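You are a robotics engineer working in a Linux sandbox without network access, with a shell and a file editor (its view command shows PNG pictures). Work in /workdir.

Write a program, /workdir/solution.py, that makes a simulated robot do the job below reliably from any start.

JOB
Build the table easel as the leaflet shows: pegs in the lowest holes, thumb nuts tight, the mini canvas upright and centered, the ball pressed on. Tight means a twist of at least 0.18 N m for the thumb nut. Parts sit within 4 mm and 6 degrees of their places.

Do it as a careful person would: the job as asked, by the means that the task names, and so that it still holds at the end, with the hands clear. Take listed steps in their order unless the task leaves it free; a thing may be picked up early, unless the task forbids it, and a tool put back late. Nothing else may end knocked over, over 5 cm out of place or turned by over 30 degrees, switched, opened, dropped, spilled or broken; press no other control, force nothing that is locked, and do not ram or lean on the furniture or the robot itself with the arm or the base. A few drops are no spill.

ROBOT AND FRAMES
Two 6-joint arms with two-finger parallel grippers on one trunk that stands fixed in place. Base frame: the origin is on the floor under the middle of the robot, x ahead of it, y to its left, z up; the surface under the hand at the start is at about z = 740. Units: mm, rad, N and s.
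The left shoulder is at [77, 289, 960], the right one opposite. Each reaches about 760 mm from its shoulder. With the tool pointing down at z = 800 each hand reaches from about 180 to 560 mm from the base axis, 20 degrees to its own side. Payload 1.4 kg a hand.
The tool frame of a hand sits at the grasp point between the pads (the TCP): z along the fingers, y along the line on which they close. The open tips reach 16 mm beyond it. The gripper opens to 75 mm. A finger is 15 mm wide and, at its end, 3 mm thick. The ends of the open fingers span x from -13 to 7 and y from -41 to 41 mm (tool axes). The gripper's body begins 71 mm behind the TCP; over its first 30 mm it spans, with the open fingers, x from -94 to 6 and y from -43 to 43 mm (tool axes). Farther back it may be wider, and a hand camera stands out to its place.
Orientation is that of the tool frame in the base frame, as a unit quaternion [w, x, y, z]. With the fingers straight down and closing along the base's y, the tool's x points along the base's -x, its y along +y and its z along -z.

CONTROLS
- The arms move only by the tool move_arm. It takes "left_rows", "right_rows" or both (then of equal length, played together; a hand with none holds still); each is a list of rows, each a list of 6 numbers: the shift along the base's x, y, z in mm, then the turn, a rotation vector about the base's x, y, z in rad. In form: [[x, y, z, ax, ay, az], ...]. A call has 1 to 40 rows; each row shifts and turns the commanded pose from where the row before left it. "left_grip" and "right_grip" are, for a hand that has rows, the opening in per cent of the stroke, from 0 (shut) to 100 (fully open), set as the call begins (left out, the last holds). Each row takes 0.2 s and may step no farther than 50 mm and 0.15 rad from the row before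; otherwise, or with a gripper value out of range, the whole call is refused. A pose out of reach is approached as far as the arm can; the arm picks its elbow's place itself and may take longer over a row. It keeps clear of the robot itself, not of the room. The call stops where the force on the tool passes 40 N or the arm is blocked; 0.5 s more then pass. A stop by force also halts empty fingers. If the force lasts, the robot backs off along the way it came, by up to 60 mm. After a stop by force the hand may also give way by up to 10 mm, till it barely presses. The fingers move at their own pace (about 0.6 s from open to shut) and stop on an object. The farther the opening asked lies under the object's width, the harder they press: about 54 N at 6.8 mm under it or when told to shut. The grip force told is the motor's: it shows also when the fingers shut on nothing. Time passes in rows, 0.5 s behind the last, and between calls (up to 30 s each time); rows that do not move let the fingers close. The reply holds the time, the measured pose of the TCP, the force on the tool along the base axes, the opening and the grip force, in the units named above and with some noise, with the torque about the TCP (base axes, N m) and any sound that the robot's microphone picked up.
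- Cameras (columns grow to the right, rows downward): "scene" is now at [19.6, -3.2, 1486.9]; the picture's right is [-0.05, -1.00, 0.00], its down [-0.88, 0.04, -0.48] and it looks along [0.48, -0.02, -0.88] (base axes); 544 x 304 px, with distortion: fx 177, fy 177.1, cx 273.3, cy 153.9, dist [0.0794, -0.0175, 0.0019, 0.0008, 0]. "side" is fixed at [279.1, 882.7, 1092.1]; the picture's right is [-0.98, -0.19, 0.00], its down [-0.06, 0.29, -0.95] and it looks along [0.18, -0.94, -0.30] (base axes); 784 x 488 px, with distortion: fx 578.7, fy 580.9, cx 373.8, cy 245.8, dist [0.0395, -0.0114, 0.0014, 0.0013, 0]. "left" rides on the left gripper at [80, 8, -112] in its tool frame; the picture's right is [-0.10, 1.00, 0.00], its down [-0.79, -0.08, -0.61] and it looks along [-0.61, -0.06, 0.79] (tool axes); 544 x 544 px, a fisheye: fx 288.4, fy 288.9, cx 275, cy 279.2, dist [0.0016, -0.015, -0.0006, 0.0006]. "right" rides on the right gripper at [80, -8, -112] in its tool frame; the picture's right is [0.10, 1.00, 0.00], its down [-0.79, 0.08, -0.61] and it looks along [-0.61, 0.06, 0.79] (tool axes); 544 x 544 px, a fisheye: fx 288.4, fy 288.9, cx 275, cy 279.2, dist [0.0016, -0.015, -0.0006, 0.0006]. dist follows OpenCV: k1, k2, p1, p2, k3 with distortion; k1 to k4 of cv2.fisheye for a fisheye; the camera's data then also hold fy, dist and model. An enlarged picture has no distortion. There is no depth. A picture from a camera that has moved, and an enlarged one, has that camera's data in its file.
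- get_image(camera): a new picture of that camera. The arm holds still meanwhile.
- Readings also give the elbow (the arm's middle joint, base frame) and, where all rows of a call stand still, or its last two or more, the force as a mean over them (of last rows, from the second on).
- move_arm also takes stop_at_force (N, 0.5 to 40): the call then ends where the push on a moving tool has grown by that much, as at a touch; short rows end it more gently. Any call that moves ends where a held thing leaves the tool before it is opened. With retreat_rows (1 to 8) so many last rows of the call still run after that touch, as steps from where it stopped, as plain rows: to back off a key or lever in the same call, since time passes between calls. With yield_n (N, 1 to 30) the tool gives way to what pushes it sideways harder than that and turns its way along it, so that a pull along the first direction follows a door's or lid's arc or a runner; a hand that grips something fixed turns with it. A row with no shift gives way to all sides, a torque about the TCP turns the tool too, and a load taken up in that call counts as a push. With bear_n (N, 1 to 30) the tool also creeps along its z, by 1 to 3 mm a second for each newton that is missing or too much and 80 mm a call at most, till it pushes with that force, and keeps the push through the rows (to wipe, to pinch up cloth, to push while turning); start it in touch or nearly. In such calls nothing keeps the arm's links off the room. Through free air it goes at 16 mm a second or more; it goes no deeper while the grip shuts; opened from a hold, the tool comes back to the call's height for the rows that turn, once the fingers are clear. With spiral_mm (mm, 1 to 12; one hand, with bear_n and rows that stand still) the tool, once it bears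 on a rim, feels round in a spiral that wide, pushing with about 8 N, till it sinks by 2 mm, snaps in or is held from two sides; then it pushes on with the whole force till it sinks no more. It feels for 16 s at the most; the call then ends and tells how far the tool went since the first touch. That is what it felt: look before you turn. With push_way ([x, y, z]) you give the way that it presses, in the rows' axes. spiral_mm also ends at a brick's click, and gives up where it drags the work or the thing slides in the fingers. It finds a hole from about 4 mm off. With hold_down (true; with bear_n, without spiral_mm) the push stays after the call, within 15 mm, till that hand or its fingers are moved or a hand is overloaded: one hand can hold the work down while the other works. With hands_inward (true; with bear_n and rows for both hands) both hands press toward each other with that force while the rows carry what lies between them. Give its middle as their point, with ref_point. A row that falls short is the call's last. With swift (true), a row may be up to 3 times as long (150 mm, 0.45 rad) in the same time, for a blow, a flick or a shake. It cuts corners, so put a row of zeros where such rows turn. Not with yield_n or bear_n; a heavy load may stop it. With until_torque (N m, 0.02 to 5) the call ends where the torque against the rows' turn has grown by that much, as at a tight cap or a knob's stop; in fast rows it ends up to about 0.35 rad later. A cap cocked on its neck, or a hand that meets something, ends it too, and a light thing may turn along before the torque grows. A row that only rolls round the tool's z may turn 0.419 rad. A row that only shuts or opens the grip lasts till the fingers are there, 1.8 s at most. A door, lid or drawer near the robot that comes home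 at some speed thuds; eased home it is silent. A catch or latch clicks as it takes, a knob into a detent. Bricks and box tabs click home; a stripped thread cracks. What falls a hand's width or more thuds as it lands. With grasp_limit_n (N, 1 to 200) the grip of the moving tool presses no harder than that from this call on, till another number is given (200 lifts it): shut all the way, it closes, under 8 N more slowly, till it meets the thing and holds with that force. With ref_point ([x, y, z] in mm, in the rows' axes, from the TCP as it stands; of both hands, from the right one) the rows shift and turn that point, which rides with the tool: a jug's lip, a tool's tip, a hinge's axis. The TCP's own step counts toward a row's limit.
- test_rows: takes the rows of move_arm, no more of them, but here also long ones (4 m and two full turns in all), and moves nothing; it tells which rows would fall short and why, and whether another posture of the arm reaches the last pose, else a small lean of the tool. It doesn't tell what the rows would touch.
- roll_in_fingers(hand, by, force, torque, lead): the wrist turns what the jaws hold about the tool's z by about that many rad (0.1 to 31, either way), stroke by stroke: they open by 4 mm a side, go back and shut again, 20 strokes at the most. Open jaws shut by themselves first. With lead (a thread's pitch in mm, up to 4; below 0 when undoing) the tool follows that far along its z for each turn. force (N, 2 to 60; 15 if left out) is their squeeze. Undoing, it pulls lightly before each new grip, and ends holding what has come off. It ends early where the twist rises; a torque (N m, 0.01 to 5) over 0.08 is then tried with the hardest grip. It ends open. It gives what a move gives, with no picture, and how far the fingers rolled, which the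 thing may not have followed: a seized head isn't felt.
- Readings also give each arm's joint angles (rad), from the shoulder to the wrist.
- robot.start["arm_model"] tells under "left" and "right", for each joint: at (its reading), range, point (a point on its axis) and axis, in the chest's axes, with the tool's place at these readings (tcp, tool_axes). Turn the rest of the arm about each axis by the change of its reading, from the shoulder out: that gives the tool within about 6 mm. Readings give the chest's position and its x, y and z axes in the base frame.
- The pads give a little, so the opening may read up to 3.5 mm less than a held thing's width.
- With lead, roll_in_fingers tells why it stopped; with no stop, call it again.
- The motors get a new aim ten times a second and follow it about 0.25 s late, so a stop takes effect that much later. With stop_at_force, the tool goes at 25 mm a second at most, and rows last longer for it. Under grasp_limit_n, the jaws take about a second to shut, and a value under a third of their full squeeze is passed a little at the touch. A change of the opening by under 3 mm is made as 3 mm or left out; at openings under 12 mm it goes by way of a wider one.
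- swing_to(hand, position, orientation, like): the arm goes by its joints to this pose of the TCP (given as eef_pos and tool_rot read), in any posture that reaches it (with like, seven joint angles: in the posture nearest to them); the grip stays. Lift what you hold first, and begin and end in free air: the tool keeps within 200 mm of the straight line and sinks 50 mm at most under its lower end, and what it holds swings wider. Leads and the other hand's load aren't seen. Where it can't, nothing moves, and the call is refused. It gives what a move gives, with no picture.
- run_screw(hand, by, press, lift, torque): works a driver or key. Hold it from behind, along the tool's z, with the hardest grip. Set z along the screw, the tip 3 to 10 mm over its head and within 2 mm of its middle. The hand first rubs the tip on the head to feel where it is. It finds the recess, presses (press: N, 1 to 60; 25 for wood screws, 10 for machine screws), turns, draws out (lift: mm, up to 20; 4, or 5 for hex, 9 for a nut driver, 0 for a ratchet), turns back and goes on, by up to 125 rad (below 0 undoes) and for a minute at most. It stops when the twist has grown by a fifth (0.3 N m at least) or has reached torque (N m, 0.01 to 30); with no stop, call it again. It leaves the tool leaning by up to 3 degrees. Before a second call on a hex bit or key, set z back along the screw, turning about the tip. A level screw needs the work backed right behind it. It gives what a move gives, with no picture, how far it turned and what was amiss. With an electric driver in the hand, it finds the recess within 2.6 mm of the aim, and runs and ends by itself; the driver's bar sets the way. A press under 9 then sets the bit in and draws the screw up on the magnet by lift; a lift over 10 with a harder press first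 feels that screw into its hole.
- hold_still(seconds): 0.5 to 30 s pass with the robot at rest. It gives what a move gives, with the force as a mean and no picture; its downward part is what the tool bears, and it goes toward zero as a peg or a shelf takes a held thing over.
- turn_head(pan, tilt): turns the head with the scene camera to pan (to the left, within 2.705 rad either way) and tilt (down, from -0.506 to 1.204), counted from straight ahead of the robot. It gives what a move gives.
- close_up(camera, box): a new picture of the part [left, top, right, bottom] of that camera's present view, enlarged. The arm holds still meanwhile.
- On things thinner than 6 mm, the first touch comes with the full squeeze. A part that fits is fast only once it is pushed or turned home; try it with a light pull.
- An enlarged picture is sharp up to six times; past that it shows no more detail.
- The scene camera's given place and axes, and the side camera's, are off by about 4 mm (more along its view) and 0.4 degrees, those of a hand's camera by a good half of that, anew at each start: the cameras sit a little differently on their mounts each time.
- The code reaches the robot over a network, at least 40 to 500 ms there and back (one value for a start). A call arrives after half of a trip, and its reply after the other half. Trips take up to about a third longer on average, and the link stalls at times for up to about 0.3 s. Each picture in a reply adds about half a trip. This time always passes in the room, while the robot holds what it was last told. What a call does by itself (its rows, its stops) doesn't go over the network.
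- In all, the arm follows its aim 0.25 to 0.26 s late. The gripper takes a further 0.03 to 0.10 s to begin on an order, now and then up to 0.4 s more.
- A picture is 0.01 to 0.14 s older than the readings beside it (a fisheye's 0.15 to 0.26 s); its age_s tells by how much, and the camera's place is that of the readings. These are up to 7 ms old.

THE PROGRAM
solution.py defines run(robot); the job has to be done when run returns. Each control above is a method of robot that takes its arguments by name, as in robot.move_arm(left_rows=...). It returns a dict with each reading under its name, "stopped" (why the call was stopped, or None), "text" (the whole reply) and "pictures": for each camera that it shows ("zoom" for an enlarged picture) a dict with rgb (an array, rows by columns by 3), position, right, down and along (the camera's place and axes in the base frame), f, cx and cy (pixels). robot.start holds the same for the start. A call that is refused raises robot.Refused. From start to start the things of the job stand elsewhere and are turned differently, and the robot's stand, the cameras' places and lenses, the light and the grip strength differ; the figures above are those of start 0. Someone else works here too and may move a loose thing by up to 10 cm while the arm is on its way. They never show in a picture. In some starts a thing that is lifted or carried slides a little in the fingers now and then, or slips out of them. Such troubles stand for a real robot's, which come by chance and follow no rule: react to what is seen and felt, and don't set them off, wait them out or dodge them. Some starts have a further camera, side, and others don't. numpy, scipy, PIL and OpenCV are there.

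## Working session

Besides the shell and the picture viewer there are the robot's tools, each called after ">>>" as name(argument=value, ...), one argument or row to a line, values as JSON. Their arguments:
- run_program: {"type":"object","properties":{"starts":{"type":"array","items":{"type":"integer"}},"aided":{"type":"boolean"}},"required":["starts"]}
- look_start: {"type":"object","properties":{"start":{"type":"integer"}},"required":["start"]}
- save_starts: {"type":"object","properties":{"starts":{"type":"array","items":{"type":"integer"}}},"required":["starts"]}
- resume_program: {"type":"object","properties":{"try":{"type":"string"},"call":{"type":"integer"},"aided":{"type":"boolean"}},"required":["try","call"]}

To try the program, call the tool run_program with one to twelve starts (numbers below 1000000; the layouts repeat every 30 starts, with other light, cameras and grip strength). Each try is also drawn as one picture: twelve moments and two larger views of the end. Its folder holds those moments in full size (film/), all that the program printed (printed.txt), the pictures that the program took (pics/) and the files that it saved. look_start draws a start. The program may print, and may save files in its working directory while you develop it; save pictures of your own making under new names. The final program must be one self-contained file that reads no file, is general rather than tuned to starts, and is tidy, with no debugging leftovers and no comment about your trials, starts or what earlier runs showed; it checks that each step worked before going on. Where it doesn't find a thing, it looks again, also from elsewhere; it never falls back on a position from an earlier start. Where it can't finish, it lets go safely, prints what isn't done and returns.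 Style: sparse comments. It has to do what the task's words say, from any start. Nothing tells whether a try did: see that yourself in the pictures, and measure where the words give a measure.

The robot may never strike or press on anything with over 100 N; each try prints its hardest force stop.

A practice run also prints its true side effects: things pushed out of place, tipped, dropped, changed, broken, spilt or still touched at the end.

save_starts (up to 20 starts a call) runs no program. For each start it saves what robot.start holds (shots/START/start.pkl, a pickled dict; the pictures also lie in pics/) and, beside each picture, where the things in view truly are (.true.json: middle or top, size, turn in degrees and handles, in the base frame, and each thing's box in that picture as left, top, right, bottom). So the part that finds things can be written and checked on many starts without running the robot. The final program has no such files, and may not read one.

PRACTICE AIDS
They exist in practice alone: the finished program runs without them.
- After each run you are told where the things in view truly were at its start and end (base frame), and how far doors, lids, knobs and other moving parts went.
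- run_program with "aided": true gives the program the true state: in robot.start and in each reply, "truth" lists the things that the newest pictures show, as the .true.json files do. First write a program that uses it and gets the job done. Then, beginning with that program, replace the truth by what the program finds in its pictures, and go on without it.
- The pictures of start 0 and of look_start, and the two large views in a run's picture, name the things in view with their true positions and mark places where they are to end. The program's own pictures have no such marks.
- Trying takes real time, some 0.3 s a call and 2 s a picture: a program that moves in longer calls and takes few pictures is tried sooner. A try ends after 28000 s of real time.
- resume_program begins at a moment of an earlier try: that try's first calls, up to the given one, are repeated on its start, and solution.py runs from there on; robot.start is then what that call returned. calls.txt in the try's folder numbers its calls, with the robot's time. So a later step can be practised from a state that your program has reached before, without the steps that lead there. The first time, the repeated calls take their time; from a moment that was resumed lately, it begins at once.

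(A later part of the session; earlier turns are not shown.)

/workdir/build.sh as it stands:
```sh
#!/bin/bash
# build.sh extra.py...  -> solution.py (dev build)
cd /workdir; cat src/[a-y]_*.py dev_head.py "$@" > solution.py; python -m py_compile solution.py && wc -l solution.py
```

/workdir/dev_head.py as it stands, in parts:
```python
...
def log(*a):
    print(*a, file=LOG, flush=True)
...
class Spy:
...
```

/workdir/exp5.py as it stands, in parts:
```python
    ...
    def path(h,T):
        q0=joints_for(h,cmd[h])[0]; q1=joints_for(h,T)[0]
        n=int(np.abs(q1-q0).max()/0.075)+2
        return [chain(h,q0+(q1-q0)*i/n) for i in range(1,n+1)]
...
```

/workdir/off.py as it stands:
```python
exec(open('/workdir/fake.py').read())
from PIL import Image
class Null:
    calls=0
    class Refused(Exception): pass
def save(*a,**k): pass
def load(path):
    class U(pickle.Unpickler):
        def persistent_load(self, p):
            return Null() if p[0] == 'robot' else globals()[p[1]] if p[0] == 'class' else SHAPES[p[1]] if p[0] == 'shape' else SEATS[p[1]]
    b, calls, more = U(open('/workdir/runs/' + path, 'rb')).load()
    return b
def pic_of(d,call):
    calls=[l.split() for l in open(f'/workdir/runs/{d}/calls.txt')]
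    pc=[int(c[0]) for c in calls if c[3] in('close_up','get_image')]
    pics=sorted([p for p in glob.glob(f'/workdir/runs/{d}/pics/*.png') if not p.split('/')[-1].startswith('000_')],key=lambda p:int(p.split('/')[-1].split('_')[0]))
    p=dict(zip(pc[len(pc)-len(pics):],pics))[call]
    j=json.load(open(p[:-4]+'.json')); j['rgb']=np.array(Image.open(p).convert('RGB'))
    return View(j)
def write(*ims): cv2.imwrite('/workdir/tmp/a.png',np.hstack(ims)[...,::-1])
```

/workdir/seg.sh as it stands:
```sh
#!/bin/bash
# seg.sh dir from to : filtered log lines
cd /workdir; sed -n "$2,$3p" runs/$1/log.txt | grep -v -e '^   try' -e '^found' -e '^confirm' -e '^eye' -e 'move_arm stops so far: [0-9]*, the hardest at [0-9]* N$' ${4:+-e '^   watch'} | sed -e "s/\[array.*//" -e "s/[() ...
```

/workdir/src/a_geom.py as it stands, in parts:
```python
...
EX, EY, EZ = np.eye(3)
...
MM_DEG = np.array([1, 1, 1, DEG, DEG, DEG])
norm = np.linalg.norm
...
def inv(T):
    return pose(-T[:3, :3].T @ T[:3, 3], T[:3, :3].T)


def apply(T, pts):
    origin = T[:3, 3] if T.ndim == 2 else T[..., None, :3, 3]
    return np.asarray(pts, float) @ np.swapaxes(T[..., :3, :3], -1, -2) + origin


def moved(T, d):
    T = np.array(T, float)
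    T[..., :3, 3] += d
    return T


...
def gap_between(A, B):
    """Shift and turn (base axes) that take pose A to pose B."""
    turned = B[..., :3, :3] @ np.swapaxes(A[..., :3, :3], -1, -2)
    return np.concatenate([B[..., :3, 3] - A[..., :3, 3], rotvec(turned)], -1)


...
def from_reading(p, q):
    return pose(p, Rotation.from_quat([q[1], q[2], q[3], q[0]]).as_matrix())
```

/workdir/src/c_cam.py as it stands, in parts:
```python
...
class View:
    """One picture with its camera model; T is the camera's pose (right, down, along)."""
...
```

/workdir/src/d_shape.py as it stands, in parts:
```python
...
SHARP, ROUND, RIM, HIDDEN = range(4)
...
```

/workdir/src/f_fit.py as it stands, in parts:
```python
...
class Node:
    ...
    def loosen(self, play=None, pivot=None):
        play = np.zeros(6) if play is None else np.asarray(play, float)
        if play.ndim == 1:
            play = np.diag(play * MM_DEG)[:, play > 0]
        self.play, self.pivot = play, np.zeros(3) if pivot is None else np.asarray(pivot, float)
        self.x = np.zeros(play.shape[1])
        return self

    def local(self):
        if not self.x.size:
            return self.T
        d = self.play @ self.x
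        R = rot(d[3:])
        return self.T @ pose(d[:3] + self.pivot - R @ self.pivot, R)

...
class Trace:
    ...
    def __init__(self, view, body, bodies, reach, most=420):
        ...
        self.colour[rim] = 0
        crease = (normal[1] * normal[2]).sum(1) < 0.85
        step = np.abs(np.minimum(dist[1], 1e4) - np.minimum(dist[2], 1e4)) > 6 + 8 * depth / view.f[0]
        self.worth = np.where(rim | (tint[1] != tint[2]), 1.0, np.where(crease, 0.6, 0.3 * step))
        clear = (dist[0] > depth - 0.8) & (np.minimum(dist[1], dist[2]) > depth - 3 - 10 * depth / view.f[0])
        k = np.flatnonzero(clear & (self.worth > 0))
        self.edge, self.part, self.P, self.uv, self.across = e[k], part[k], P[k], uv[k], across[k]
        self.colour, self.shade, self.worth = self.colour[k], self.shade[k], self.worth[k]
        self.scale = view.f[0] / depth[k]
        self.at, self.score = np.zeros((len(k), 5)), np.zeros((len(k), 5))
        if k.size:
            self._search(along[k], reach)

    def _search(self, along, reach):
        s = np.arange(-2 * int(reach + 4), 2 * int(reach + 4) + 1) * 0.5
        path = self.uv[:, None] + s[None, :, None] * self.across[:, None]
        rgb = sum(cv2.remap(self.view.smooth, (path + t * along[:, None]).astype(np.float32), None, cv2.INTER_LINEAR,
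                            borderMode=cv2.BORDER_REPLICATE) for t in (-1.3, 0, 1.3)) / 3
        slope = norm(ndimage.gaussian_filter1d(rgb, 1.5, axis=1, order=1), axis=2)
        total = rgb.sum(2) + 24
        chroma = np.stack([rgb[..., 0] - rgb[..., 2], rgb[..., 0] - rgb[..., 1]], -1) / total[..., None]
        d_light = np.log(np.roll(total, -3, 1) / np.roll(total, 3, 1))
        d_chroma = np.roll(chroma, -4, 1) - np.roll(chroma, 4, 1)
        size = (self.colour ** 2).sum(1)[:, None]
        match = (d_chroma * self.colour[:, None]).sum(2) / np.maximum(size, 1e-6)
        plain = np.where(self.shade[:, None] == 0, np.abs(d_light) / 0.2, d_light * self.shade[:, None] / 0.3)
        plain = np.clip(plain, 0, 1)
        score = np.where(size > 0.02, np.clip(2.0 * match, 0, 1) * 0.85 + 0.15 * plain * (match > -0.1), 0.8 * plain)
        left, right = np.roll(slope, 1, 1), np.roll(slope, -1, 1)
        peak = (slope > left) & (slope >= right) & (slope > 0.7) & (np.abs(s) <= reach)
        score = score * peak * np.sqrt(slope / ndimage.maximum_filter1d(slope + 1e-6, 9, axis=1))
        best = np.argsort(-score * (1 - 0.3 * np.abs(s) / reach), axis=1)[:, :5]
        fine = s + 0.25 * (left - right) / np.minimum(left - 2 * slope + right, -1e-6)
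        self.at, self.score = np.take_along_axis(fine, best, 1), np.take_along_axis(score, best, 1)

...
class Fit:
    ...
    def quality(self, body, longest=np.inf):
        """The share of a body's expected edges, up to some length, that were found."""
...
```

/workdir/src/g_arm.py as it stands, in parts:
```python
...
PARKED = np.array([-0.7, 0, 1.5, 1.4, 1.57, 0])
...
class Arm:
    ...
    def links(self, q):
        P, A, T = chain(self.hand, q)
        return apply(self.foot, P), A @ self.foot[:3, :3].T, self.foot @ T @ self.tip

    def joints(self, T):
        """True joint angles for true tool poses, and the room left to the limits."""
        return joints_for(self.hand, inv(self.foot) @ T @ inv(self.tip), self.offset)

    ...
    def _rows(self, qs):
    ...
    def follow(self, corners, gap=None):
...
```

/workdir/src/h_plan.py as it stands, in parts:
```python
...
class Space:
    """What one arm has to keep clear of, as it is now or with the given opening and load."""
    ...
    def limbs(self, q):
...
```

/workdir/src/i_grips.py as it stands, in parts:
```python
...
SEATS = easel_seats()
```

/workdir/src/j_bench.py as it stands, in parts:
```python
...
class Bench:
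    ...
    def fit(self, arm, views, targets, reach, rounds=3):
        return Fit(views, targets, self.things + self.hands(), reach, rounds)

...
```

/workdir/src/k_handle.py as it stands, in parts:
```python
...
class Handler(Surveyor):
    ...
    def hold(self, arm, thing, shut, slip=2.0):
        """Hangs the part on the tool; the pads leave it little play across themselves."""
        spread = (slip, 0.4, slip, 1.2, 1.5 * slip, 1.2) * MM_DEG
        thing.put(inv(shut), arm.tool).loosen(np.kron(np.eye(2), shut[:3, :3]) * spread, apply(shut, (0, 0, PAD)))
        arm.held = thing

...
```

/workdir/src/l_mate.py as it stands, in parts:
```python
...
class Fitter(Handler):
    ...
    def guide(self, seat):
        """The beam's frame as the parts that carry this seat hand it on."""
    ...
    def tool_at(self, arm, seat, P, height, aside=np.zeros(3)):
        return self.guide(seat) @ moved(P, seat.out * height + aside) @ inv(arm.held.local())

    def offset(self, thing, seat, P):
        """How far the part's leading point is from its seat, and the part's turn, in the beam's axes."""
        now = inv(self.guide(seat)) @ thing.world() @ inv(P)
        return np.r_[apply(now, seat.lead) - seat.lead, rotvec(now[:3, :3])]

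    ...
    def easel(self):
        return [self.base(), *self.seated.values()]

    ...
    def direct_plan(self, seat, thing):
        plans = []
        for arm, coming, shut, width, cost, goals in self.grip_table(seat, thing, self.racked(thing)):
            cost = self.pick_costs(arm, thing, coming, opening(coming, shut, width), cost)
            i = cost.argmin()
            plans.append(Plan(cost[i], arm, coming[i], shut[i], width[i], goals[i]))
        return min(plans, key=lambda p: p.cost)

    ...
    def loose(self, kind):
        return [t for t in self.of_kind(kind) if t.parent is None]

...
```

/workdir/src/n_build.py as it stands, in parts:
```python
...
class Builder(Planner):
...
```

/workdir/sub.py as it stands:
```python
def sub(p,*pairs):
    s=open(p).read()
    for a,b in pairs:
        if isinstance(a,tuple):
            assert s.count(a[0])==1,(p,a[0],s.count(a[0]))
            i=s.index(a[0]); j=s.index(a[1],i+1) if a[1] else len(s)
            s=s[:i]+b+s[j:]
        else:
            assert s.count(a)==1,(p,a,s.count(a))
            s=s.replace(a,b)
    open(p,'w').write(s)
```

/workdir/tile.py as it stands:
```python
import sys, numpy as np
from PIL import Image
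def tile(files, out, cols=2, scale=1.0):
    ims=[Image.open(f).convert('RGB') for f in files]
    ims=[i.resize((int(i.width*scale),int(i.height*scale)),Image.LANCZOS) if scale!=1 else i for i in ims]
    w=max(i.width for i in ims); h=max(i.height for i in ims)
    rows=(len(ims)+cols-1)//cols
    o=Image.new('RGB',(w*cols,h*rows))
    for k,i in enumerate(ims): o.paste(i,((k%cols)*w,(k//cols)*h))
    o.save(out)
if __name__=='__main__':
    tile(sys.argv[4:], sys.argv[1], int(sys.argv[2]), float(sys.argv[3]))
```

```bash
cd /workdir && cat > t_hold.py <<'EOF'
exec(open('/workdir/off.py').read())
import re
for n in map(int,sys.argv[1:]):
  for d in sorted(glob.glob('runs/036_*')):
    d=d[5:]; L=open(f'runs/{d}/log.txt').read()
    m=re.findall(rf'SAVED {n}h call (\d+)',L)
    if not m: continue
    c=int(m[-1]); b=load(f'{d}/state_{n}h.pkl'); arm=[a for a in b.arms if a.held][0]; thing=arm.held
    view=pic_of(d,c-1 if b.eye else c); view.node=arm.lens; arm.tool.loosen(); T0=thing.local(); out=[]
    for slip in (2,7,16):
        b.hold(arm,thing,inv(T0),slip); b.fit(arm,[view],[thing],3*slip,2); fit=b.fit(arm,[view],[thing],3,2)
        dd=apply(thing.local(),thing.shape.centre)-apply(T0,thing.shape.centre)
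        out.append(f'{fit.quality(thing):.2f} [{dd[0]:5.1f} {dd[2]:5.1f}]')
    print(d[4:].ljust(8),thing.kind,*out)
EOF
python t_hold.py 11; python - <<'EOF'
from sub import sub
sub('src/f_fit.py',('''        left, right = np.roll(slope, 1, 1)''','''        score = np.maximum(score, 0.75 * plain * self.curved[:, None])
        left, right = np.roll(slope, 1, 1)'''),
('''        self.scale = view.f[0] / depth[k]
''','''        self.scale, self.curved = view.f[0] / depth[k], shape.kinds[e[k]] == ROUND
'''))
EOF
echo; python t_hold.py 11
```

```text
start0   ball 0.86 [ -0.1   0.2] 0.87 [ -0.2   0.3] 0.86 [ -0.1   0.2]
start1   ball 0.72 [ -0.2   0.4] 0.72 [ -0.2   0.4] 0.62 [ -6.5  12.3]
start10  ball 0.75 [  0.4  -0.7] 0.77 [  0.4  -0.8] 0.75 [  0.5  -0.8]
start11  ball 0.73 [ -0.0  -0.0] 0.73 [ -0.1   0.1] 0.68 [ -4.6   8.3]
start12  ball 0.90 [  0.3  -0.3] 0.89 [  0.3  -0.3] 0.89 [  0.2  -0.3]
start13  ball 0.70 [ -0.2   0.4] 0.71 [ -0.5   1.2] 0.81 [ -0.8   1.3]
start2   ball 0.75 [  0.3  -0.5] 0.75 [  0.4  -0.6] 0.75 [  0.3  -0.5]
start4   ball 0.86 [  0.3  -0.5] 0.87 [  0.3  -0.6] 0.89 [  0.1  -0.4]
start6   ball 0.84 [  0.2  -0.4] 0.85 [  0.1  -0.2] 0.84 [  0.2  -0.4]
start8   ball 0.81 [ -0.3   0.5] 0.81 [ -0.3   0.4] 0.80 [ -0.4   0.7]
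start9   ball 0.90 [ -0.4   0.7] 0.90 [ -0.5   0.9] 0.90 [ -0.5   0.9]

start0   ball 0.91 [ -0.1   0.2] 0.91 [ -0.2   0.3] 0.91 [ -0.2   0.3]
start1   ball 0.90 [ -0.2   0.4] 0.90 [ -0.2   0.4] 0.90 [ -0.2   0.4]
start10  ball 0.88 [  0.4  -0.8] 0.87 [  0.5  -0.9] 0.87 [  0.5  -0.8]
start11  ball 0.92 [  0.0  -0.0] 0.91 [  0.0  -0.0] 0.92 [  0.0  -0.0]
start12  ball 0.92 [  0.2  -0.3] 0.91 [  0.3  -0.3] 0.91 [  0.2  -0.3]
start13  ball 0.77 [ -0.2   0.4] 0.75 [ -0.6   1.0] 0.87 [  3.7  -7.1]
start2   ball 0.89 [  0.4  -0.7] 0.88 [  0.4  -0.7] 0.88 [  0.3  -0.5]
start4   ball 0.88 [  0.4  -0.6] 0.89 [  0.3  -0.6] 0.89 [  0.3  -0.6]
start6   ball 0.92 [  0.2  -0.4] 0.94 [  0.2  -0.3] 0.94 [  0.2  -0.2]
start8   ball 0.86 [ -0.2   0.4] 0.86 [ -0.2   0.4] 0.86 [ -0.3   0.5]
start9   ball 0.92 [ -0.4   0.7] 0.92 [ -0.5   0.9] 0.92 [ -0.5   0.9]
```

```bash
cd /workdir && cat > t_view.py <<'EOF'
exec(open('/workdir/off.py').read())
import re
def share(fit,body,view):
    f=e=0
    for t in fit.traces:
        if t.body is body and t.view is view:
            w=t.worth**2*t.pace; f+=w@np.minimum(t.hit/.6,1); e+=w.sum()
    return f,e
for n in map(int,sys.argv[1:]):
  out=[]
  for d in sorted(glob.glob('runs/036_*')):
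    d=d[5:]; L=open(f'runs/{d}/log.txt').read()
    m=re.findall(rf'SAVED {n}h call (\d+)',L)
    if not m: continue
    c=int(m[-1]); b=load(f'{d}/state_{n}h.pkl'); arm=[a for a in b.arms if a.held][0]; thing=arm.held
    if not b.eye: out.append('noeye'); continue
    views=[pic_of(d,c-1),pic_of(d,c)]; views[0].node=arm.lens; views[1].node=b.eye.lens
    for a in b.arms: a.loosen()
    fit=b.fit(arm,views,[thing,*b.easel()],3,2)
    out.append('/'.join(f'{f/(e+1e-9):.2f}' for f,e in (share(fit,thing,v) for v in views))+f':{share(fit,thing,views[1])[1]:.0f}')
  print(thing.kind,*out)
EOF
python t_view.py 0 2 3 4 5 6 7 8 9 10 11
```

```text
upright 0.84/0.83:889 0.81/0.72:470 0.89/0.98:845 0.90/0.84:1109 0.93/0.87:1114 0.92/0.90:986 0.90/0.95:514 0.87/0.90:721 0.93/0.93:1147 0.90/0.94:371 0.92/0.95:867 0.83/1.00:1007
peg 0.94/0.90:334 0.88/0.91:366 noeye 0.93/0.96:291 0.88/0.86:440 noeye 0.93/0.85:179 0.91/0.87:273 0.90/0.95:263 0.92/0.92:365 0.71/0.93:368 0.93/0.75:290
peg 0.93/0.91:289 0.90/0.89:309 noeye noeye 0.95/0.96:185 noeye noeye 0.97/0.25:88 0.95/0.94:261 0.88/0.91:228 noeye 0.98/0.68:257
ledge 0.73/0.93:878 0.94/0.89:705 0.93/0.92:983 0.93/0.97:1105 0.93/0.96:862 0.95/0.94:1683 0.94/0.89:647 0.89/0.82:1482 0.92/0.97:914 0.91/0.89:374 0.88/0.93:645 0.94/0.87:1035
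rail 0.85/0.95:1095 0.94/0.95:515 0.88/0.86:505 0.91/0.86:1038 0.91/0.83:721 0.92/0.95:979 0.93/0.96:586 0.90/0.95:445 0.91/0.98:395 0.88/0.89:1034 0.88/0.94:363 0.90/0.94:673
nut 0.70/0.73:330 0.77/0.92:265 0.92/0.71:225 0.94/0.87:282 0.80/0.87:170 0.89/0.76:320 0.90/0.90:243 0.89/0.69:210 0.89/0.74:342 0.92/0.71:273 0.81/0.60:251 0.90/0.74:247
nut 0.90/0.88:370 0.78/0.77:299 0.93/0.78:236 0.86/0.87:276 0.78/0.89:448 0.90/0.76:314 0.78/0.70:298 0.75/0.78:257 0.79/0.80:339 0.89/0.94:420 0.89/0.92:507
mast 0.94/0.86:1047 0.97/0.91:482 0.91/0.85:978 0.94/0.91:566 0.99/0.98:995 0.92/0.92:1005 0.93/0.93:773 0.99/0.91:861 0.98/0.94:672 0.94/0.98:750 0.98/0.94:535
canvas 0.82/0.89:610 0.85/0.75:981 0.79/0.90:1119 0.84/0.88:881 0.85/0.95:863 0.80/0.96:715 0.80/0.96:875 0.70/0.86:954 0.96/0.81:881 0.88/0.93:1055 0.96/0.96:650
clamp 0.85/0.87:746 0.80/0.93:831 0.87/0.91:968 0.85/0.91:893 0.90/0.94:813 0.93/0.78:526 0.83/0.93:646 0.92/0.90:686 0.93/0.91:831 0.87/0.87:763 0.97/0.96:672
ball 0.93/0.91:218 0.90/0.28:168 0.85/0.71:205 0.94/0.86:212 0.94/0.79:210 0.78/0.30:232 0.91/0.72:295 0.88/0.92:190 0.95/0.86:254 0.87/0.14:240 0.90/0.85:238
```

```bash
cd /workdir && grep -n "out of reach" runs/03[2-6]*/log.txt | cut -c1-330 | awk -F: '{k=$1; if (c[k]++<2) print}'; python - <<'EOF'
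import pickle
s=pickle.load(open('/workdir/shots/0/start.pkl','rb'))
for j in s['arm_model']['left']['joints'] if 'joints' in s['arm_model']['left'] else s['arm_model']['left']: print(j)
EOF
```

```text
runs/033_start2/log.txt:554:   # 555 move_arm left hand out of reach, approached as far as the arm can: row 1 (row 1: joint 5 at its end (1 is at the shoulder); short by 5.0 mm and 0.017 rad) stops so far: 1, the hardest at 46 N
runs/033_start2/log.txt:558:   # 558 move_arm left hand out of reach, approached as far as the arm can: row 1 (row 1: joint 5 at its end (1 is at the shoulder); short by 4.0 mm and 0.017 rad) stops so far: 1, the hardest at 46 N
runs/033_start6/log.txt:445:   # 470 move_arm right hand out of reach, approached as far as the arm can: row 36 (row 36: the arm can't take that pose from this posture; short by 19.0 mm and 0.035 rad)
runs/033_start6/log.txt:446:TROUBLE the right arm was stopped: out of reach 
runs/033_start9/log.txt:575:   # 613 move_arm left hand out of reach, approached as far as the arm can: row 1 (row 1: joint 5 at its end (1 is at the shoulder); short by 35.0 mm and 0.052 rad) stops so far: 3, the hardest at 47 N
runs/033_start9/log.txt:580:   # 616 move_arm left hand out of reach, approached as far as the arm can: row 1 (row 1: joint 5 at its end (1 is at the shoulder); short by 8.0 mm and 0.017 rad) stops so far: 3, the hardest at 47 N
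runs/034_start6/log.txt:4:   # 627 move_arm left hand out of reach, approached as far as the arm can: row 18 (row 18: joint 6 at its end (1 is at the shoulder); short by 3.0 mm and 0.035 rad)
runs/034_start6/log.txt:10:   # 631 move_arm left hand out of reach, approached as far as the arm can: row 12 (row 12: joint 6 at its end (1 is at the shoulder); short by 3.0 mm and 0.035 rad)
runs/036_start12/log.txt:530:   # 555 move_arm left hand out of reach, approached as far as the arm can: row 3 (row 3: joint 4 at its end (1 is at the shoulder); short by 4.0 mm and 0.017 rad)
runs/036_start12/log.txt:535:   # 559 move_arm left hand out of reach, approached as far as the arm can: row 1 (row 1: joint 4 at its end (1 is at the shoulder); short by 3.0 mm and 0.052 rad)
runs/036_start2/log.txt:667:   # 669 move_arm left hand out of reach, approached as far as the arm can: row 7 (row 7: joint 4 at its end (1 is at the shoulder); short by 6.0 mm and 0.017 rad)
at
range
point
axis
slides
tcp
tool_axes
```

```bash
cd /workdir && python - <<'EOF'
import pickle
s=pickle.load(open('/workdir/shots/0/start.pkl','rb'))
print(s['arm_model']['left']['range'], s['arm_model']['left']['at'])
EOF
./seg.sh 036_start12 505 545; ./seg.sh 036_start2 655 675
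```

```text
[[-2.58309, 3.01942], [-1.53589, 2.05949], [0.0, 0.0], [0.03491, 3.05433], [-1.53589, 1.53589], [0.03491, 3.10669], [-2.05949, 2.05949]] [0.56147, 0.31084, 0.0, 1.49714, 1.33308, 1.57429, 0.5613]
 seated [ 0.23 -0.26 0.64 -0.31 -0.46 -0.04]
SAVED 8 call 528
CLOCK 7 nut 992 84 [000] [000] [0-10] [-1-2-1] [-10-1] [-111] [011] [-111]
DIRECT mast left 2.72 [[-0.0 1.0 0.0 0.0] [0.26 0.0 0.97 -13.01] [0.97 0.0 -0.26 188.49]]
look mast 0.94 [1.34 1.18 1.32] [-0.67 -0. -0.85 -0. 0.19 -0. ] [ 0.01 0.04 -0.06 -0.01 -0.13 -0. ]
look mast 0.91 [1.28] [ 0.79 -0. -0.33 0. -0.18 0. ] [ 0.17 -0.26 0.2 0.01 0.01 0.02]
at grip [ 0.17 -0.76 0.97 -0.15 -0.21 -0.12] None [-0.46 -1.05 1.96]
shut 20.9 22 [-0.13 -0.16 0.37]
hold mast 0.84 [ 0.02 1.13 -0.58 0.01 -0.03 0.04] 20.9
line up [0.01]
hold mast 0.89 [-0.07 0.79 -0.32 0.37 0.08 0.19] 20.9
 watch mast [mast 0.99 base 0.95 upright 0.24 upright 0.82 peg 0.0 peg 0.0 ledge 0.97 rail 0.94 nut 0.82 nut 0.78] 
w68 sight [ 1.13 0.17 182.62 -1.66 -0.29 1.46] at 164.4 [-0.28 0.31 -0.72]
SAVED 8h call 543
 watch mast [mast 0.99 base 0.76 upright 0.73 upright 0.84 peg 0.0 peg 0.24 ledge 0.98 rail 0.94 nut 0.78 nut 0.67] 
w69 sight [ 0.63 2.34 168.53 -0.17 -0.18 1.61] at 164.4 [ 1.5 -0.2 0.2]
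 watch mast [mast 0.97 base 0.37 upright 0.72 upright 0.84 peg 0.0 peg 0.24 ledge 0.98 rail 0.94 nut 0.79 nut 0.68] 
w70 sight [ -0.39 2.87 168.71 -0.28 0.32 2.29] at 164.4 [-2.6 -0.4 -0.5]
 watch mast [mast 0.96 base 0.35 upright 0.73 upright 0.85 peg 0.0 peg 0.0 ledge 0.98 rail 0.94 nut 0.79 nut 0.68] 
w71 sight [ -0.57 2.63 167.99 -0.63 0.08 2.04] at 164.4 [-3.3 0.3 -0.8]
 # 555 move_arm left hand out of reach approached as far as the arm can: row 3 row 3: joint 4 at its end 1 is at the shoulder; short by 4.0 mm and 0.017 rad
 watch mast [mast 0.96 base 0.74 upright 0.71 upright 0.84 peg 0.0 peg 0.0 ledge 0.98 rail 0.94 nut 0.8 nut 0.68] 
w72 sight [ -0.84 6.56 165.42 2.14 -0.1 1.46] at 164.4 [2. 0.4 4.2]
STIR
 # 559 move_arm left hand out of reach approached as far as the arm can: row 1 row 1: joint 4 at its end 1 is at the shoulder; short by 3.0 mm and 0.052 rad
 watch mast [mast 0.96 base 0.9 upright 0.76 upright 0.84 peg 0.0 peg 0.0 ledge 0.98 rail 0.94 nut 0.78 nut 0.68] 
w73 sight [ -0.69 6.61 165.5 1.94 -0.12 0.99] at 164.4 [1.8 0.1 4. ]
MISS
 # 562 move_arm left hand out of reach approached as far as the arm can: row 2 row 2: joint 4 at its end 1 is at the shoulder; short by 4.0 mm and 0.017 rad
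 # 563 move_arm left hand out of reach approached as far as the arm can: row 2 row 2: joint 4 at its end 1 is at the shoulder; short by 5.0 mm and 0.017 rad
 watch mast [mast 0.96 base 0.61 upright 0.74 upright 0.84 peg 0.0 peg 0.24 ledge 0.98 rail 0.94 nut 0.79 nut 0.69] 
w74 sight [ -0.71 5.9 165.5 -0.17 0.3 1.31] at 164.4 [ 1. 0.8 -0.9]
 # 566 move_arm left hand out of reach approached as far as the arm can: row 1 row 1: joint 4 at its end 1 is at the shoulder; short by 5.0 mm and 0.017 rad
 rivals [ 5.37 0. 3. 9. 12. ] [0.72 0.72 0.72 0.72 0.71]
 watch mast [mast 0.72 base 0.88 upright 0.95 upright 0.87 peg 0.77 peg 0.84 ledge 0.91 rail 0.98 nut 0.0 nut 0.73] 
w114 inspected mast [ 0.18 0.11 -0.32 -0.6 0.1 0.06]
SAVED 9 call 659
CLOCK 8 mast 1171 107 [010] [110] [1-20] [1-10] [00-1] [021] [001] [011] [120]
DIRECT canvas left 10.38 [[0.92 0.0 -0.38 -51.94] [0.0 -1.0 0.0 0.0] [-0.38 -0.0 -0.92 140.39]]
look canvas 0.98 [1.35] [-2.49 -1.05 0. 0. 0. -0.07] [-0.34 -0.95 -0.89 -0.07 0.01 0.02]
look canvas 0.98 [1.35] [-0.54 0.06 0. 0. 0. 0.12] [ 0.08 -0.16 -0.24 -0.02 0.05 -0.03]
at grip [ 0.63 -1.08 0.78 0.17 -0. -0.08] None [-7.98 -1.42 0.06]
UNRACK 1.0 [ -5.44 -0.5 13.72 2.17 -23.9 -0. ] [-155.36 -14.13 0. ]
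shut 17.4 18 [-5.93 -1.12 1. ]
 # 669 move_arm left hand out of reach approached as far as the arm can: row 7 row 7: joint 4 at its end 1 is at the shoulder; short by 6.0 mm and 0.017 rad
hold canvas 0.88 [-0.5 -0.56 -2.36 1.01 2.77 0.55] 17.4
line up [0.01]
hold canvas 0.79 [-2.24 0.59 -1.62 -1.61 -0.83 -0.54] 17.4
 watch canvas [canvas 0.88 base 0.86 upright 0.83 upright 0.91 peg 0.52 peg 0.45 ledge 0.76 rail 0.92 nut 0.86 nut 0.8 mast 0.8] 
w115 sight [17.84 -5.21 28.66 -2.48 -3.38 -1.2 ] at 8 [ 0.15 -0.56 -0.62]
SAVED 9h call 676
```

```bash
cd /workdir && cat > t_q.py <<'EOF'
exec(open('/workdir/off.py').read())
b=load('036_start12/state_8h.pkl'); arm=[a for a in b.arms if a.held][0]; s=SEATS[8]
print(arm.q, arm.q_read, arm.offset, arm.T[:3,3], gap_between(arm.read,arm.aim)/MM_DEG)
P=s.poses[np.argmin([norm(b.offset(arm.held,s,P)[3:]) for P in s.poses])]
for h in (182,168,160,100,0): print(h, *arm.joints(b.tool_at(arm,s,P,h)))
b=load('036_start2/state_9.pkl'); print(b.arms[0].offset)
EOF
python t_q.py; sed -n 543,560p runs/036_start12/calls.txt; ls runs/036_start12 | head -30
```

```text
[ 0.43  0.3   1.29  1.08  0.33 -1.04] [ 0.43  0.28  1.28  1.13  0.31 -1.06] [ 0.    0.01  0.   -0.06  0.01  0.02] [ 351.46    3.13 1125.99] [ 0.55 -0.5   0.91 -0.1   0.13 -0.05]
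182 [ 0.44  0.32  1.25  1.09  0.33 -1.04] 0.2879339488790016
168 [ 0.43  0.3   1.32  1.05  0.33 -1.06] 0.28516631006060833
160 [ 0.43  0.3   1.36  1.03  0.33 -1.07] 0.2836185239582141
100 [ 0.4   0.3   1.58  0.87  0.32 -1.14] 0.2728591742908373
0 [ 0.36  0.41  1.83  0.65  0.3  -1.28] 0.25880500129397777
[ 0.   -0.   -0.01  0.02  0.03  0.05]
543 1268.9 s close_up
544 1270.7 s move_arm
545 1271.7 s move_arm
546 1272.7 s move_arm
547 1272.7 s close_up
548 1272.8 s close_up
549 1274.5 s move_arm
550 1274.5 s close_up
551 1274.7 s close_up
552 1276.5 s move_arm
553 1276.6 s close_up
554 1276.7 s close_up
555 1278.3 s move_arm
556 1279.7 s move_arm
557 1279.8 s close_up
558 1279.9 s close_up
559 1281.1 s move_arm
560 1281.2 s close_up
calls.txt
film
film.png
log.txt
pics
printed.txt
solution.py
state_0.pkl
state_0h.pkl
state_1.pkl
state_10.pkl
state_10h.pkl
state_11.pkl
state_11h.pkl
state_12.pkl
state_13.pkl
state_14.pkl
state_15.pkl
state_16.pkl
state_1h.pkl
state_2.pkl
state_2h.pkl
state_3.pkl
state_3h.pkl
state_4.pkl
state_4h.pkl
state_5.pkl
state_5h.pkl
state_6.pkl
state_6h.pkl
```

```bash
cd /workdir && cat > x13.py <<'EOF'
def run(robot):
    b = Builder(Spy(robot)); arm = b.arms[0]
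    for a in b.arms: a.follow([PARKED])
    for q in ([0.43, 0.1, 1.2, 1.13, 1.0, -1.06], [0.43, 0.28, 1.28, 1.13, 0.31, -1.06], [0.43, 0.28, 1.36, 1.09, 0.31, -1.08], [0.4, 0.28, 1.58, 0.93, 0.3, -1.16], [0.4, 0.28, 1.58, 0.93, 0.2, -1.16], [0.4, 0.28, 1.58, 0.93, 0.1, -1.16]):
        r = arm.follow([np.array(q)])
        print(q, arm.q_read, r['left_joint angles'], arm.stopped)
EOF
./build.sh x13.py
```

```text
2673 solution.py
```

>>> run_program(
  starts=[12],
  aided=true,
)

```text
start 12: the program ran to its end; ended at 23 s after 8 calls; force stops 0; side effects: none; picture: runs/037_start12/film.png
truly, at the start (base frame, mm): easel base middle [377.0, 220.0, 764.0], turned 46.0 degrees; easel upright middle [402.0, 545.0, 748.0], turned 0.0 degrees; ledge peg middle [547.0, -42.0, 747.0], turned -144.0 degrees; easel upright middle [335.0, 497.0, 748.0], turned -10.0 degrees; ledge peg middle [556.0, 23.0, 747.0], turned 123.0 degrees; canvas ledge middle [332.0, 21.0, 750.0], turned -8.0 degrees; cross rail middle [363.0, -66.0, 748.0], turned 3.0 degrees; easel mast middle [244.0, 558.0, 746.0], turned 5.0 degrees; mini canvas middle [591.0, 535.0, 821.0], turned -82.0 degrees; canvas clamp middle [427.0, -247.0, 753.0], turned -10.0 degrees; thumb nut middle [404.0, -172.0, 747.0], turned 134.0 degrees; thumb nut middle [276.0, -236.0, 747.0], turned 165.0 degrees; mast ball middle [564.0, 209.0, 751.0], turned 98.0 degrees; wine charm box middle [280.0, -590.0, 753.0], turned -82.0 degrees; peg holder middle [260.0, -150.0, 755.0], turned -90.0 degrees; brush box middle [390.0, -630.0, 751.0], turned -92.0 degrees
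truly, at the end (base frame, mm): easel base middle [377.0, 220.0, 764.0], turned 46.0 degrees; easel upright middle [402.0, 545.0, 748.0], turned 0.0 degrees; ledge peg middle [547.0, -42.0, 747.0], turned -144.0 degrees; easel upright middle [335.0, 497.0, 748.0], turned -10.0 degrees; ledge peg middle [556.0, 23.0, 747.0], turned 123.0 degrees; canvas ledge middle [332.0, 21.0, 750.0], turned -8.0 degrees; cross rail middle [363.0, -66.0, 748.0], turned 3.0 degrees; easel mast middle [244.0, 558.0, 746.0], turned 5.0 degrees; mini canvas middle [591.0, 535.0, 821.0], turned -82.0 degrees; canvas clamp middle [427.0, -247.0, 753.0], turned -10.0 degrees; thumb nut middle [404.0, -172.0, 747.0], turned 134.0 degrees; thumb nut middle [276.0, -236.0, 747.0], turned 165.0 degrees; mast ball middle [564.0, 209.0, 751.0], turned 98.0 degrees; wine charm box middle [280.0, -590.0, 753.0], turned -82.0 degrees; brush box middle [390.0, -630.0, 751.0], turned -92.0 degrees; varnish jar middle [280.0, -690.0, 760.0], turned -90.0 degrees
[0.43, 0.1, 1.2, 1.13, 1.0, -1.06] [ 0.43  0.1   1.2   1.13  1.   -1.06] [0.433, 0.096, 0.0, 1.197, 1.127, 0.995, -1.058] None
[0.43, 0.28, 1.28, 1.13, 0.31, -1.06] [ 0.43  0.28  1.27  1.14  0.31 -1.07] [0.433, 0.278, 0.0, 1.274, 1.129, 0.307, -1.063] None
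[0.43, 0.28, 1.36, 1.09, 0.31, -1.08] [ 0.43  0.28  1.35  1.1   0.3  -1.08] [0.431, 0.279, 0.0, 1.351, 1.096, 0.304, -1.084] None
[0.4, 0.28, 1.58, 0.93, 0.3, -1.16] [ 0.4   0.27  1.58  0.93  0.3  -1.15] [0.4, 0.274, 0.0, 1.58, 0.923, 0.295, -1.143] None
[0.4, 0.28, 1.58, 0.93, 0.2, -1.16] [ 0.4   0.28  1.58  0.92  0.19 -1.16] [0.4, 0.272, 0.0, 1.585, 0.913, 0.192, -1.15] None
[0.4, 0.28, 1.58, 0.93, 0.1, -1.16] [ 0.4   0.28  1.57  0.94  0.09 -1.17] [0.4, 0.279, 0.0, 1.571, 0.937, 0.094, -1.169] None
```

```bash
cd /workdir && cat >> t_q.py <<'EOF'
b=load('036_start12/state_8h.pkl'); arm=[a for a in b.arms if a.held][0]; eye=b.eye
print(eye.q, eye.T[:3,3]); print(Space(arm,eye,[],20).limbs(arm.q[None]))
print(arm.links(arm.q)[0], eye.links(eye.q)[0])
EOF
python t_q.py | tail -16; ls runs/036_start12/film | head -20; python tile.py tmp/a.png 2 0.7 runs/036_start12/w06[89].jpg runs/036_start12/w07[25].jpg
```

```text
100 [ 0.4   0.3   1.58  0.87  0.32 -1.14] 0.2728591742908373
0 [ 0.36  0.41  1.83  0.65  0.3  -1.28] 0.25880500129397777
[ 0.   -0.   -0.01  0.02  0.03  0.05]
[0.14 0.38 1.89 0.84 0.59 1.14] [361.76 -91.14 967.27]
[79.38]
[[  53.74  301.67  962.06]
 [  71.9   293.29  962.55]
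 [ 135.98  262.66 1216.81]
 [ 357.68  160.09 1279.67]
 [ 390.41  145.25 1214.99]
 [ 390.41  145.25 1214.99]] [[  60.6  -297.38  961.36]
 [  80.39 -294.51  961.68]
 [ 171.97 -279.74 1208.85]
 [ 397.7  -247.6  1100.96]
 [ 401.21 -247.53 1027.04]
 [ 401.21 -247.53 1027.04]]
00_0s.png
01_65s.png
02_152s.png
03_303s.png
04_484s.png
05_748s.png
06_1096s.png
07_1355s.png
08_1672s.png
09_2169s.png
10_2671s.png
11_2983s.png
```

View /workdir/tmp/a.png

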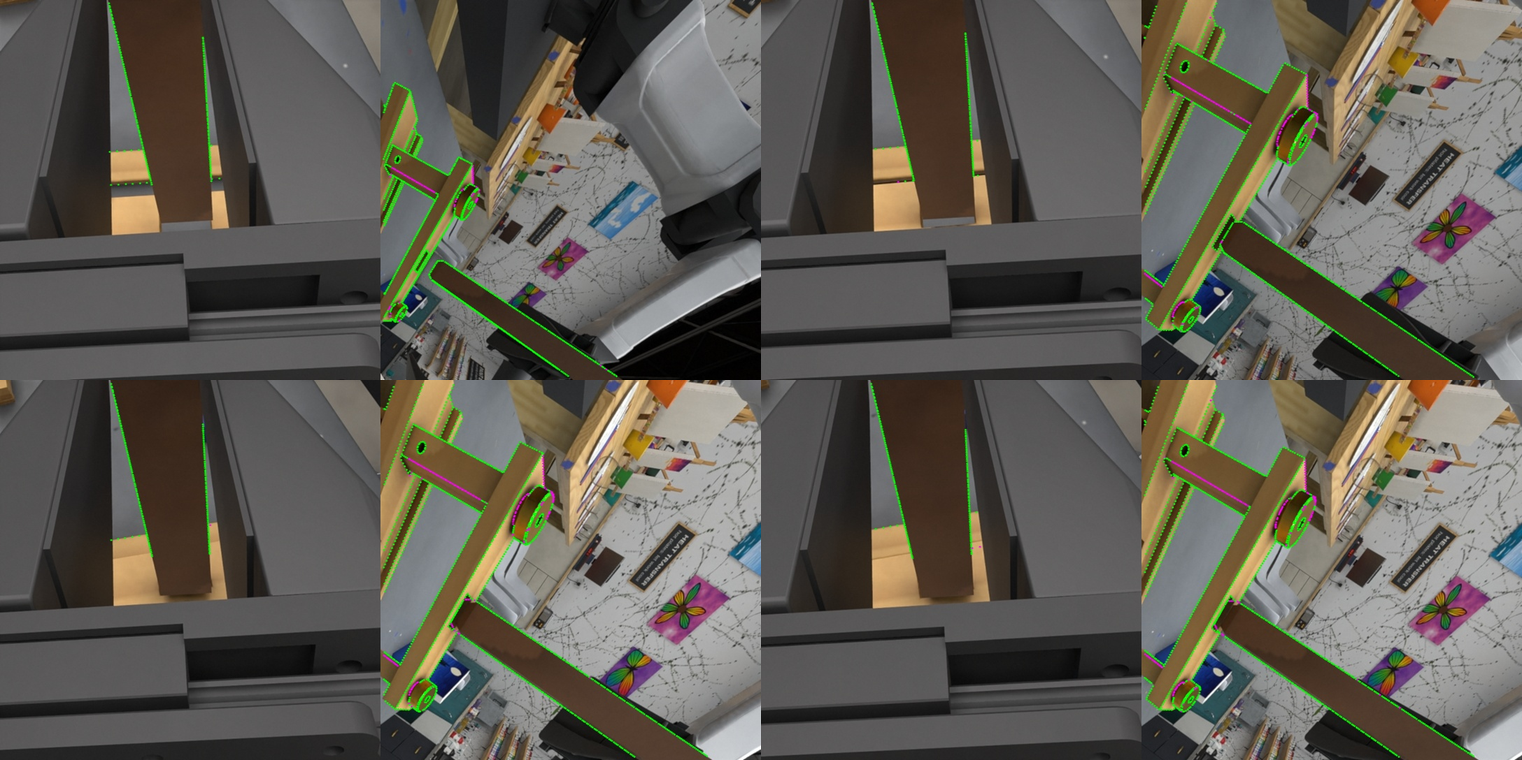

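```bash
cd /workdir && ls runs/036_start12/state_t*; cat > t_q.py <<'EOF'
exec(open('/workdir/off.py').read())
b=load('036_start12/state_8.pkl'); s=SEATS[8]; th=b.loose('mast')[0]; p=b.direct_plan(s,th); arm=p.arm
for h in (182,168,160,100,0): print(h, *arm.joints(b.guide(s)@moved(p.goal,EZ*h)@p.shut))
f=sorted(glob.glob('runs/036_start12/state_t*'))[0]; b=load(f[5:]); print(f,[(a.q,a.q_read,gap_between(a.read,a.aim)/MM_DEG) for a in b.arms])
EOF
python t_q.py
```

```text
runs/036_start12/state_t1011.pkl
runs/036_start12/state_t1132.pkl
runs/036_start12/state_t1251.pkl
runs/036_start12/state_t1266.pkl
runs/036_start12/state_t46.pkl
runs/036_start12/state_t586.pkl
runs/036_start12/state_t770.pkl
runs/036_start12/state_t892.pkl
182 [0.38 0.33 1.44 1.15 0.45 1.84] 0.2373469053471464
168 [0.38 0.33 1.5  1.11 0.45 1.82] 0.2518699133157829
160 [0.37 0.33 1.53 1.08 0.45 1.81] 0.26022518697145824
100 [0.35 0.37 1.7  0.92 0.44 1.75] 0.32409753026937027
0 [0.3  0.54 1.87 0.68 0.44 1.64] 0.3918944016880975
runs/036_start12/state_t1011.pkl [(array([-0.69,  0.01,  1.51,  1.34,  1.58,  0.02]), array([-0.7 , -0.01,  1.5 ,  1.4 ,  1.57,  0.  ]), array([ 0.22,  1.22,  0.55,  0.17, -0.02,  0.12])), (array([ 0.58,  0.02,  1.88,  0.6 ,  1.04, -0.55]), array([ 0.58,  0.01,  1.87,  0.62,  1.01, -0.53]), array([-0.17, -0.66,  1.07, -0.03,  0.08,  0.1 ]))]
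```

```bash
cd /workdir && cat > x13.py <<'EOF'
def run(robot):
    b = Builder(Spy(robot)); arm = b.arms[0]
    for a in b.arms: a.follow([PARKED])
    for q in ([0.38, 0.1, 1.3, 1.15, 1.0, 1.84], [0.38, 0.31, 1.42, 1.2, 0.43, 1.82], [0.38, 0.31, 1.52, 1.14, 0.43, 1.8], [0.35, 0.35, 1.7, 0.97, 0.42, 1.73], [0.35, 0.35, 1.7, 1.3, 0.42, 1.73], [0.35, 0.35, 1.7, 1.3, 0.2, 1.73], [0.35, 0.35, 1.7, 1.45, 0.2, 1.95]):
        r = arm.follow([np.array(q)])
        print(q, arm.q_read, r['left_joint angles'], arm.stopped)
    arm.follow([PARKED])
    for q in ([0, 0.3, 1.5, 1.4, 0.1, 1.9], [0, 0.3, 1.5, 1.4, 3.0, -1.9], [0, 0.3, 1.5, 1.4, 3.0, 1.9], [0, 0.3, 1.5, 1.6, 1.5, 0]):
        rows = arm._rows(np.linspace(arm.q, q, 20))
        print(len(rows), robot.test_rows(left_rows=rows[:40])['text'][:500])
EOF
./build.sh x13.py
```

```text
2677 solution.py
```

>>> run_program(
  starts=[12],
)

```text
start 12: the program ran to its end; ended at 32 s after 14 calls; force stops 0; side effects: none; picture: runs/038_start12/film.png
truly, at the start (base frame, mm): easel base middle [377.0, 220.0, 764.0], turned 46.0 degrees; easel upright middle [402.0, 545.0, 748.0], turned 0.0 degrees; ledge peg middle [547.0, -42.0, 747.0], turned -144.0 degrees; easel upright middle [335.0, 497.0, 748.0], turned -10.0 degrees; ledge peg middle [556.0, 23.0, 747.0], turned 123.0 degrees; canvas ledge middle [332.0, 21.0, 750.0], turned -8.0 degrees; cross rail middle [363.0, -66.0, 748.0], turned 3.0 degrees; easel mast middle [244.0, 558.0, 746.0], turned 5.0 degrees; mini canvas middle [591.0, 535.0, 821.0], turned -82.0 degrees; canvas clamp middle [427.0, -247.0, 753.0], turned -10.0 degrees; thumb nut middle [404.0, -172.0, 747.0], turned 134.0 degrees; thumb nut middle [276.0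, -236.0, 747.0], turned 165.0 degrees; mast ball middle [564.0, 209.0, 751.0], turned 98.0 degrees; wine charm box middle [280.0, -590.0, 753.0], turned -82.0 degrees; peg holder middle [260.0, -150.0, 755.0], turned -90.0 degrees; brush box middle [390.0, -630.0, 751.0], turned -92.0 degrees
truly, at the end (base frame, mm): easel base middle [377.0, 220.0, 764.0], turned 46.0 degrees; easel upright middle [402.0, 545.0, 748.0], turned 0.0 degrees; ledge peg middle [547.0, -42.0, 747.0], turned -144.0 degrees; easel upright middle [335.0, 497.0, 748.0], turned -10.0 degrees; ledge peg middle [556.0, 23.0, 747.0], turned 123.0 degrees; canvas ledge middle [332.0, 21.0, 750.0], turned -8.0 degrees; cross rail middle [363.0, -66.0, 748.0], turned 3.0 degrees; easel mast middle [244.0, 558.0, 746.0], turned 5.0 degrees; mini canvas middle [591.0, 535.0, 821.0], turned -82.0 degrees; canvas clamp middle [427.0, -247.0, 753.0], turned -10.0 degrees; thumb nut middle [404.0, -172.0, 747.0], turned 134.0 degrees; thumb nut middle [276.0, -236.0, 747.0], turned 165.0 degrees; mast ball middle [564.0, 209.0, 751.0], turned 98.0 degrees; wine charm box middle [280.0, -590.0, 753.0], turned -82.0 degrees; brush box middle [390.0, -630.0, 751.0], turned -92.0 degrees; varnish jar middle [280.0, -690.0, 760.0], turned -90.0 degrees
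[0.38, 0.1, 1.3, 1.15, 1.0, 1.84] [0.38 0.1  1.3  1.15 1.   1.84] [0.382, 0.096, 0.0, 1.297, 1.147, 0.995, 1.84] None
[0.38, 0.31, 1.42, 1.2, 0.43, 1.82] [0.38 0.3  1.42 1.19 0.42 1.82] [0.384, 0.305, 0.0, 1.419, 1.196, 0.421, 1.82] None
[0.38, 0.31, 1.52, 1.14, 0.43, 1.8] [0.38 0.3  1.52 1.13 0.42 1.8 ] [0.382, 0.305, 0.0, 1.52, 1.134, 0.419, 1.801] None
[0.35, 0.35, 1.7, 0.97, 0.42, 1.73] [0.35 0.35 1.69 0.98 0.41 1.73] [0.349, 0.346, 0.0, 1.689, 0.983, 0.414, 1.728] None
[0.35, 0.35, 1.7, 1.3, 0.42, 1.73] [0.35 0.35 1.69 1.3  0.41 1.72] [0.349, 0.353, 0.0, 1.691, 1.302, 0.41, 1.723] None
[0.35, 0.35, 1.7, 1.3, 0.2, 1.73] [0.35 0.35 1.69 1.32 0.2  1.72] [0.347, 0.351, 0.0, 1.693, 1.318, 0.194, 1.719] None
[0.35, 0.35, 1.7, 1.45, 0.2, 1.95] [0.35 0.35 1.7  1.45 0.19 1.94] [0.351, 0.349, 0.0, 1.698, 1.456, 0.187, 1.937] None
20 every row is in reach
39 every row is in reach
20 every row is in reach
20 left hand would fall short: row 15, 17, 19 (row 15: joint 4 at its end (1 is at the shoulder); short by 10.0 mm and 0.052 rad; no clear posture reaches the last pose from here; it does with the tool turned by [0.175, -0.192, -0.035] rad about the base axes)
```

```bash
cd /workdir && cat > t_q.py <<'EOF'
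exec(open('/workdir/off.py').read())
b=load('036_start12/state_8.pkl'); arm=b.arms[0]
s=pickle.load(open('shots/12/start.pkl','rb')) if os.path.exists('shots/12') else None
read0=from_reading(s['left_eef_pos'],s['left_tool_rot']); L=inv(read0)@View(s['pictures']['left']).T
for c in (540,542,547,550,553,557,560):
    try: v=pic_of('036_start12',c)
    except KeyError: continue
    p=v.T[:3,3]; print(c,p,v.T[:3,2])
EOF
python t_q.py; ls runs/036_start12/pics | sed -n 150,165p
```

```text
540 [ 369.9   68.1 1246.8] [-0.1  -0.46 -0.88]
542 [ 369.8   68.1 1246.9] [-0.1  -0.46 -0.88]
547 [ 376.9   79.4 1231.6] [-0.12 -0.48 -0.87]
550 [ 378.3   82.6 1231.3] [-0.13 -0.48 -0.87]
553 [ 384.9   84.7 1231.1] [-0.16 -0.48 -0.86]
557 [ 387.9   90.  1227.6] [-0.18 -0.51 -0.84]
560 [ 387.9   90.  1227.5] [-0.18 -0.51 -0.84]
1081_zoom.png
1082_zoom.json
1082_zoom.png
1085_zoom.json
1085_zoom.png
1087_zoom.json
1087_zoom.png
1091_zoom.json
1091_zoom.png
1092_zoom.json
1092_zoom.png
1094_zoom.json
1094_zoom.png
1095_zoom.json
1095_zoom.png
1097_zoom.json
```

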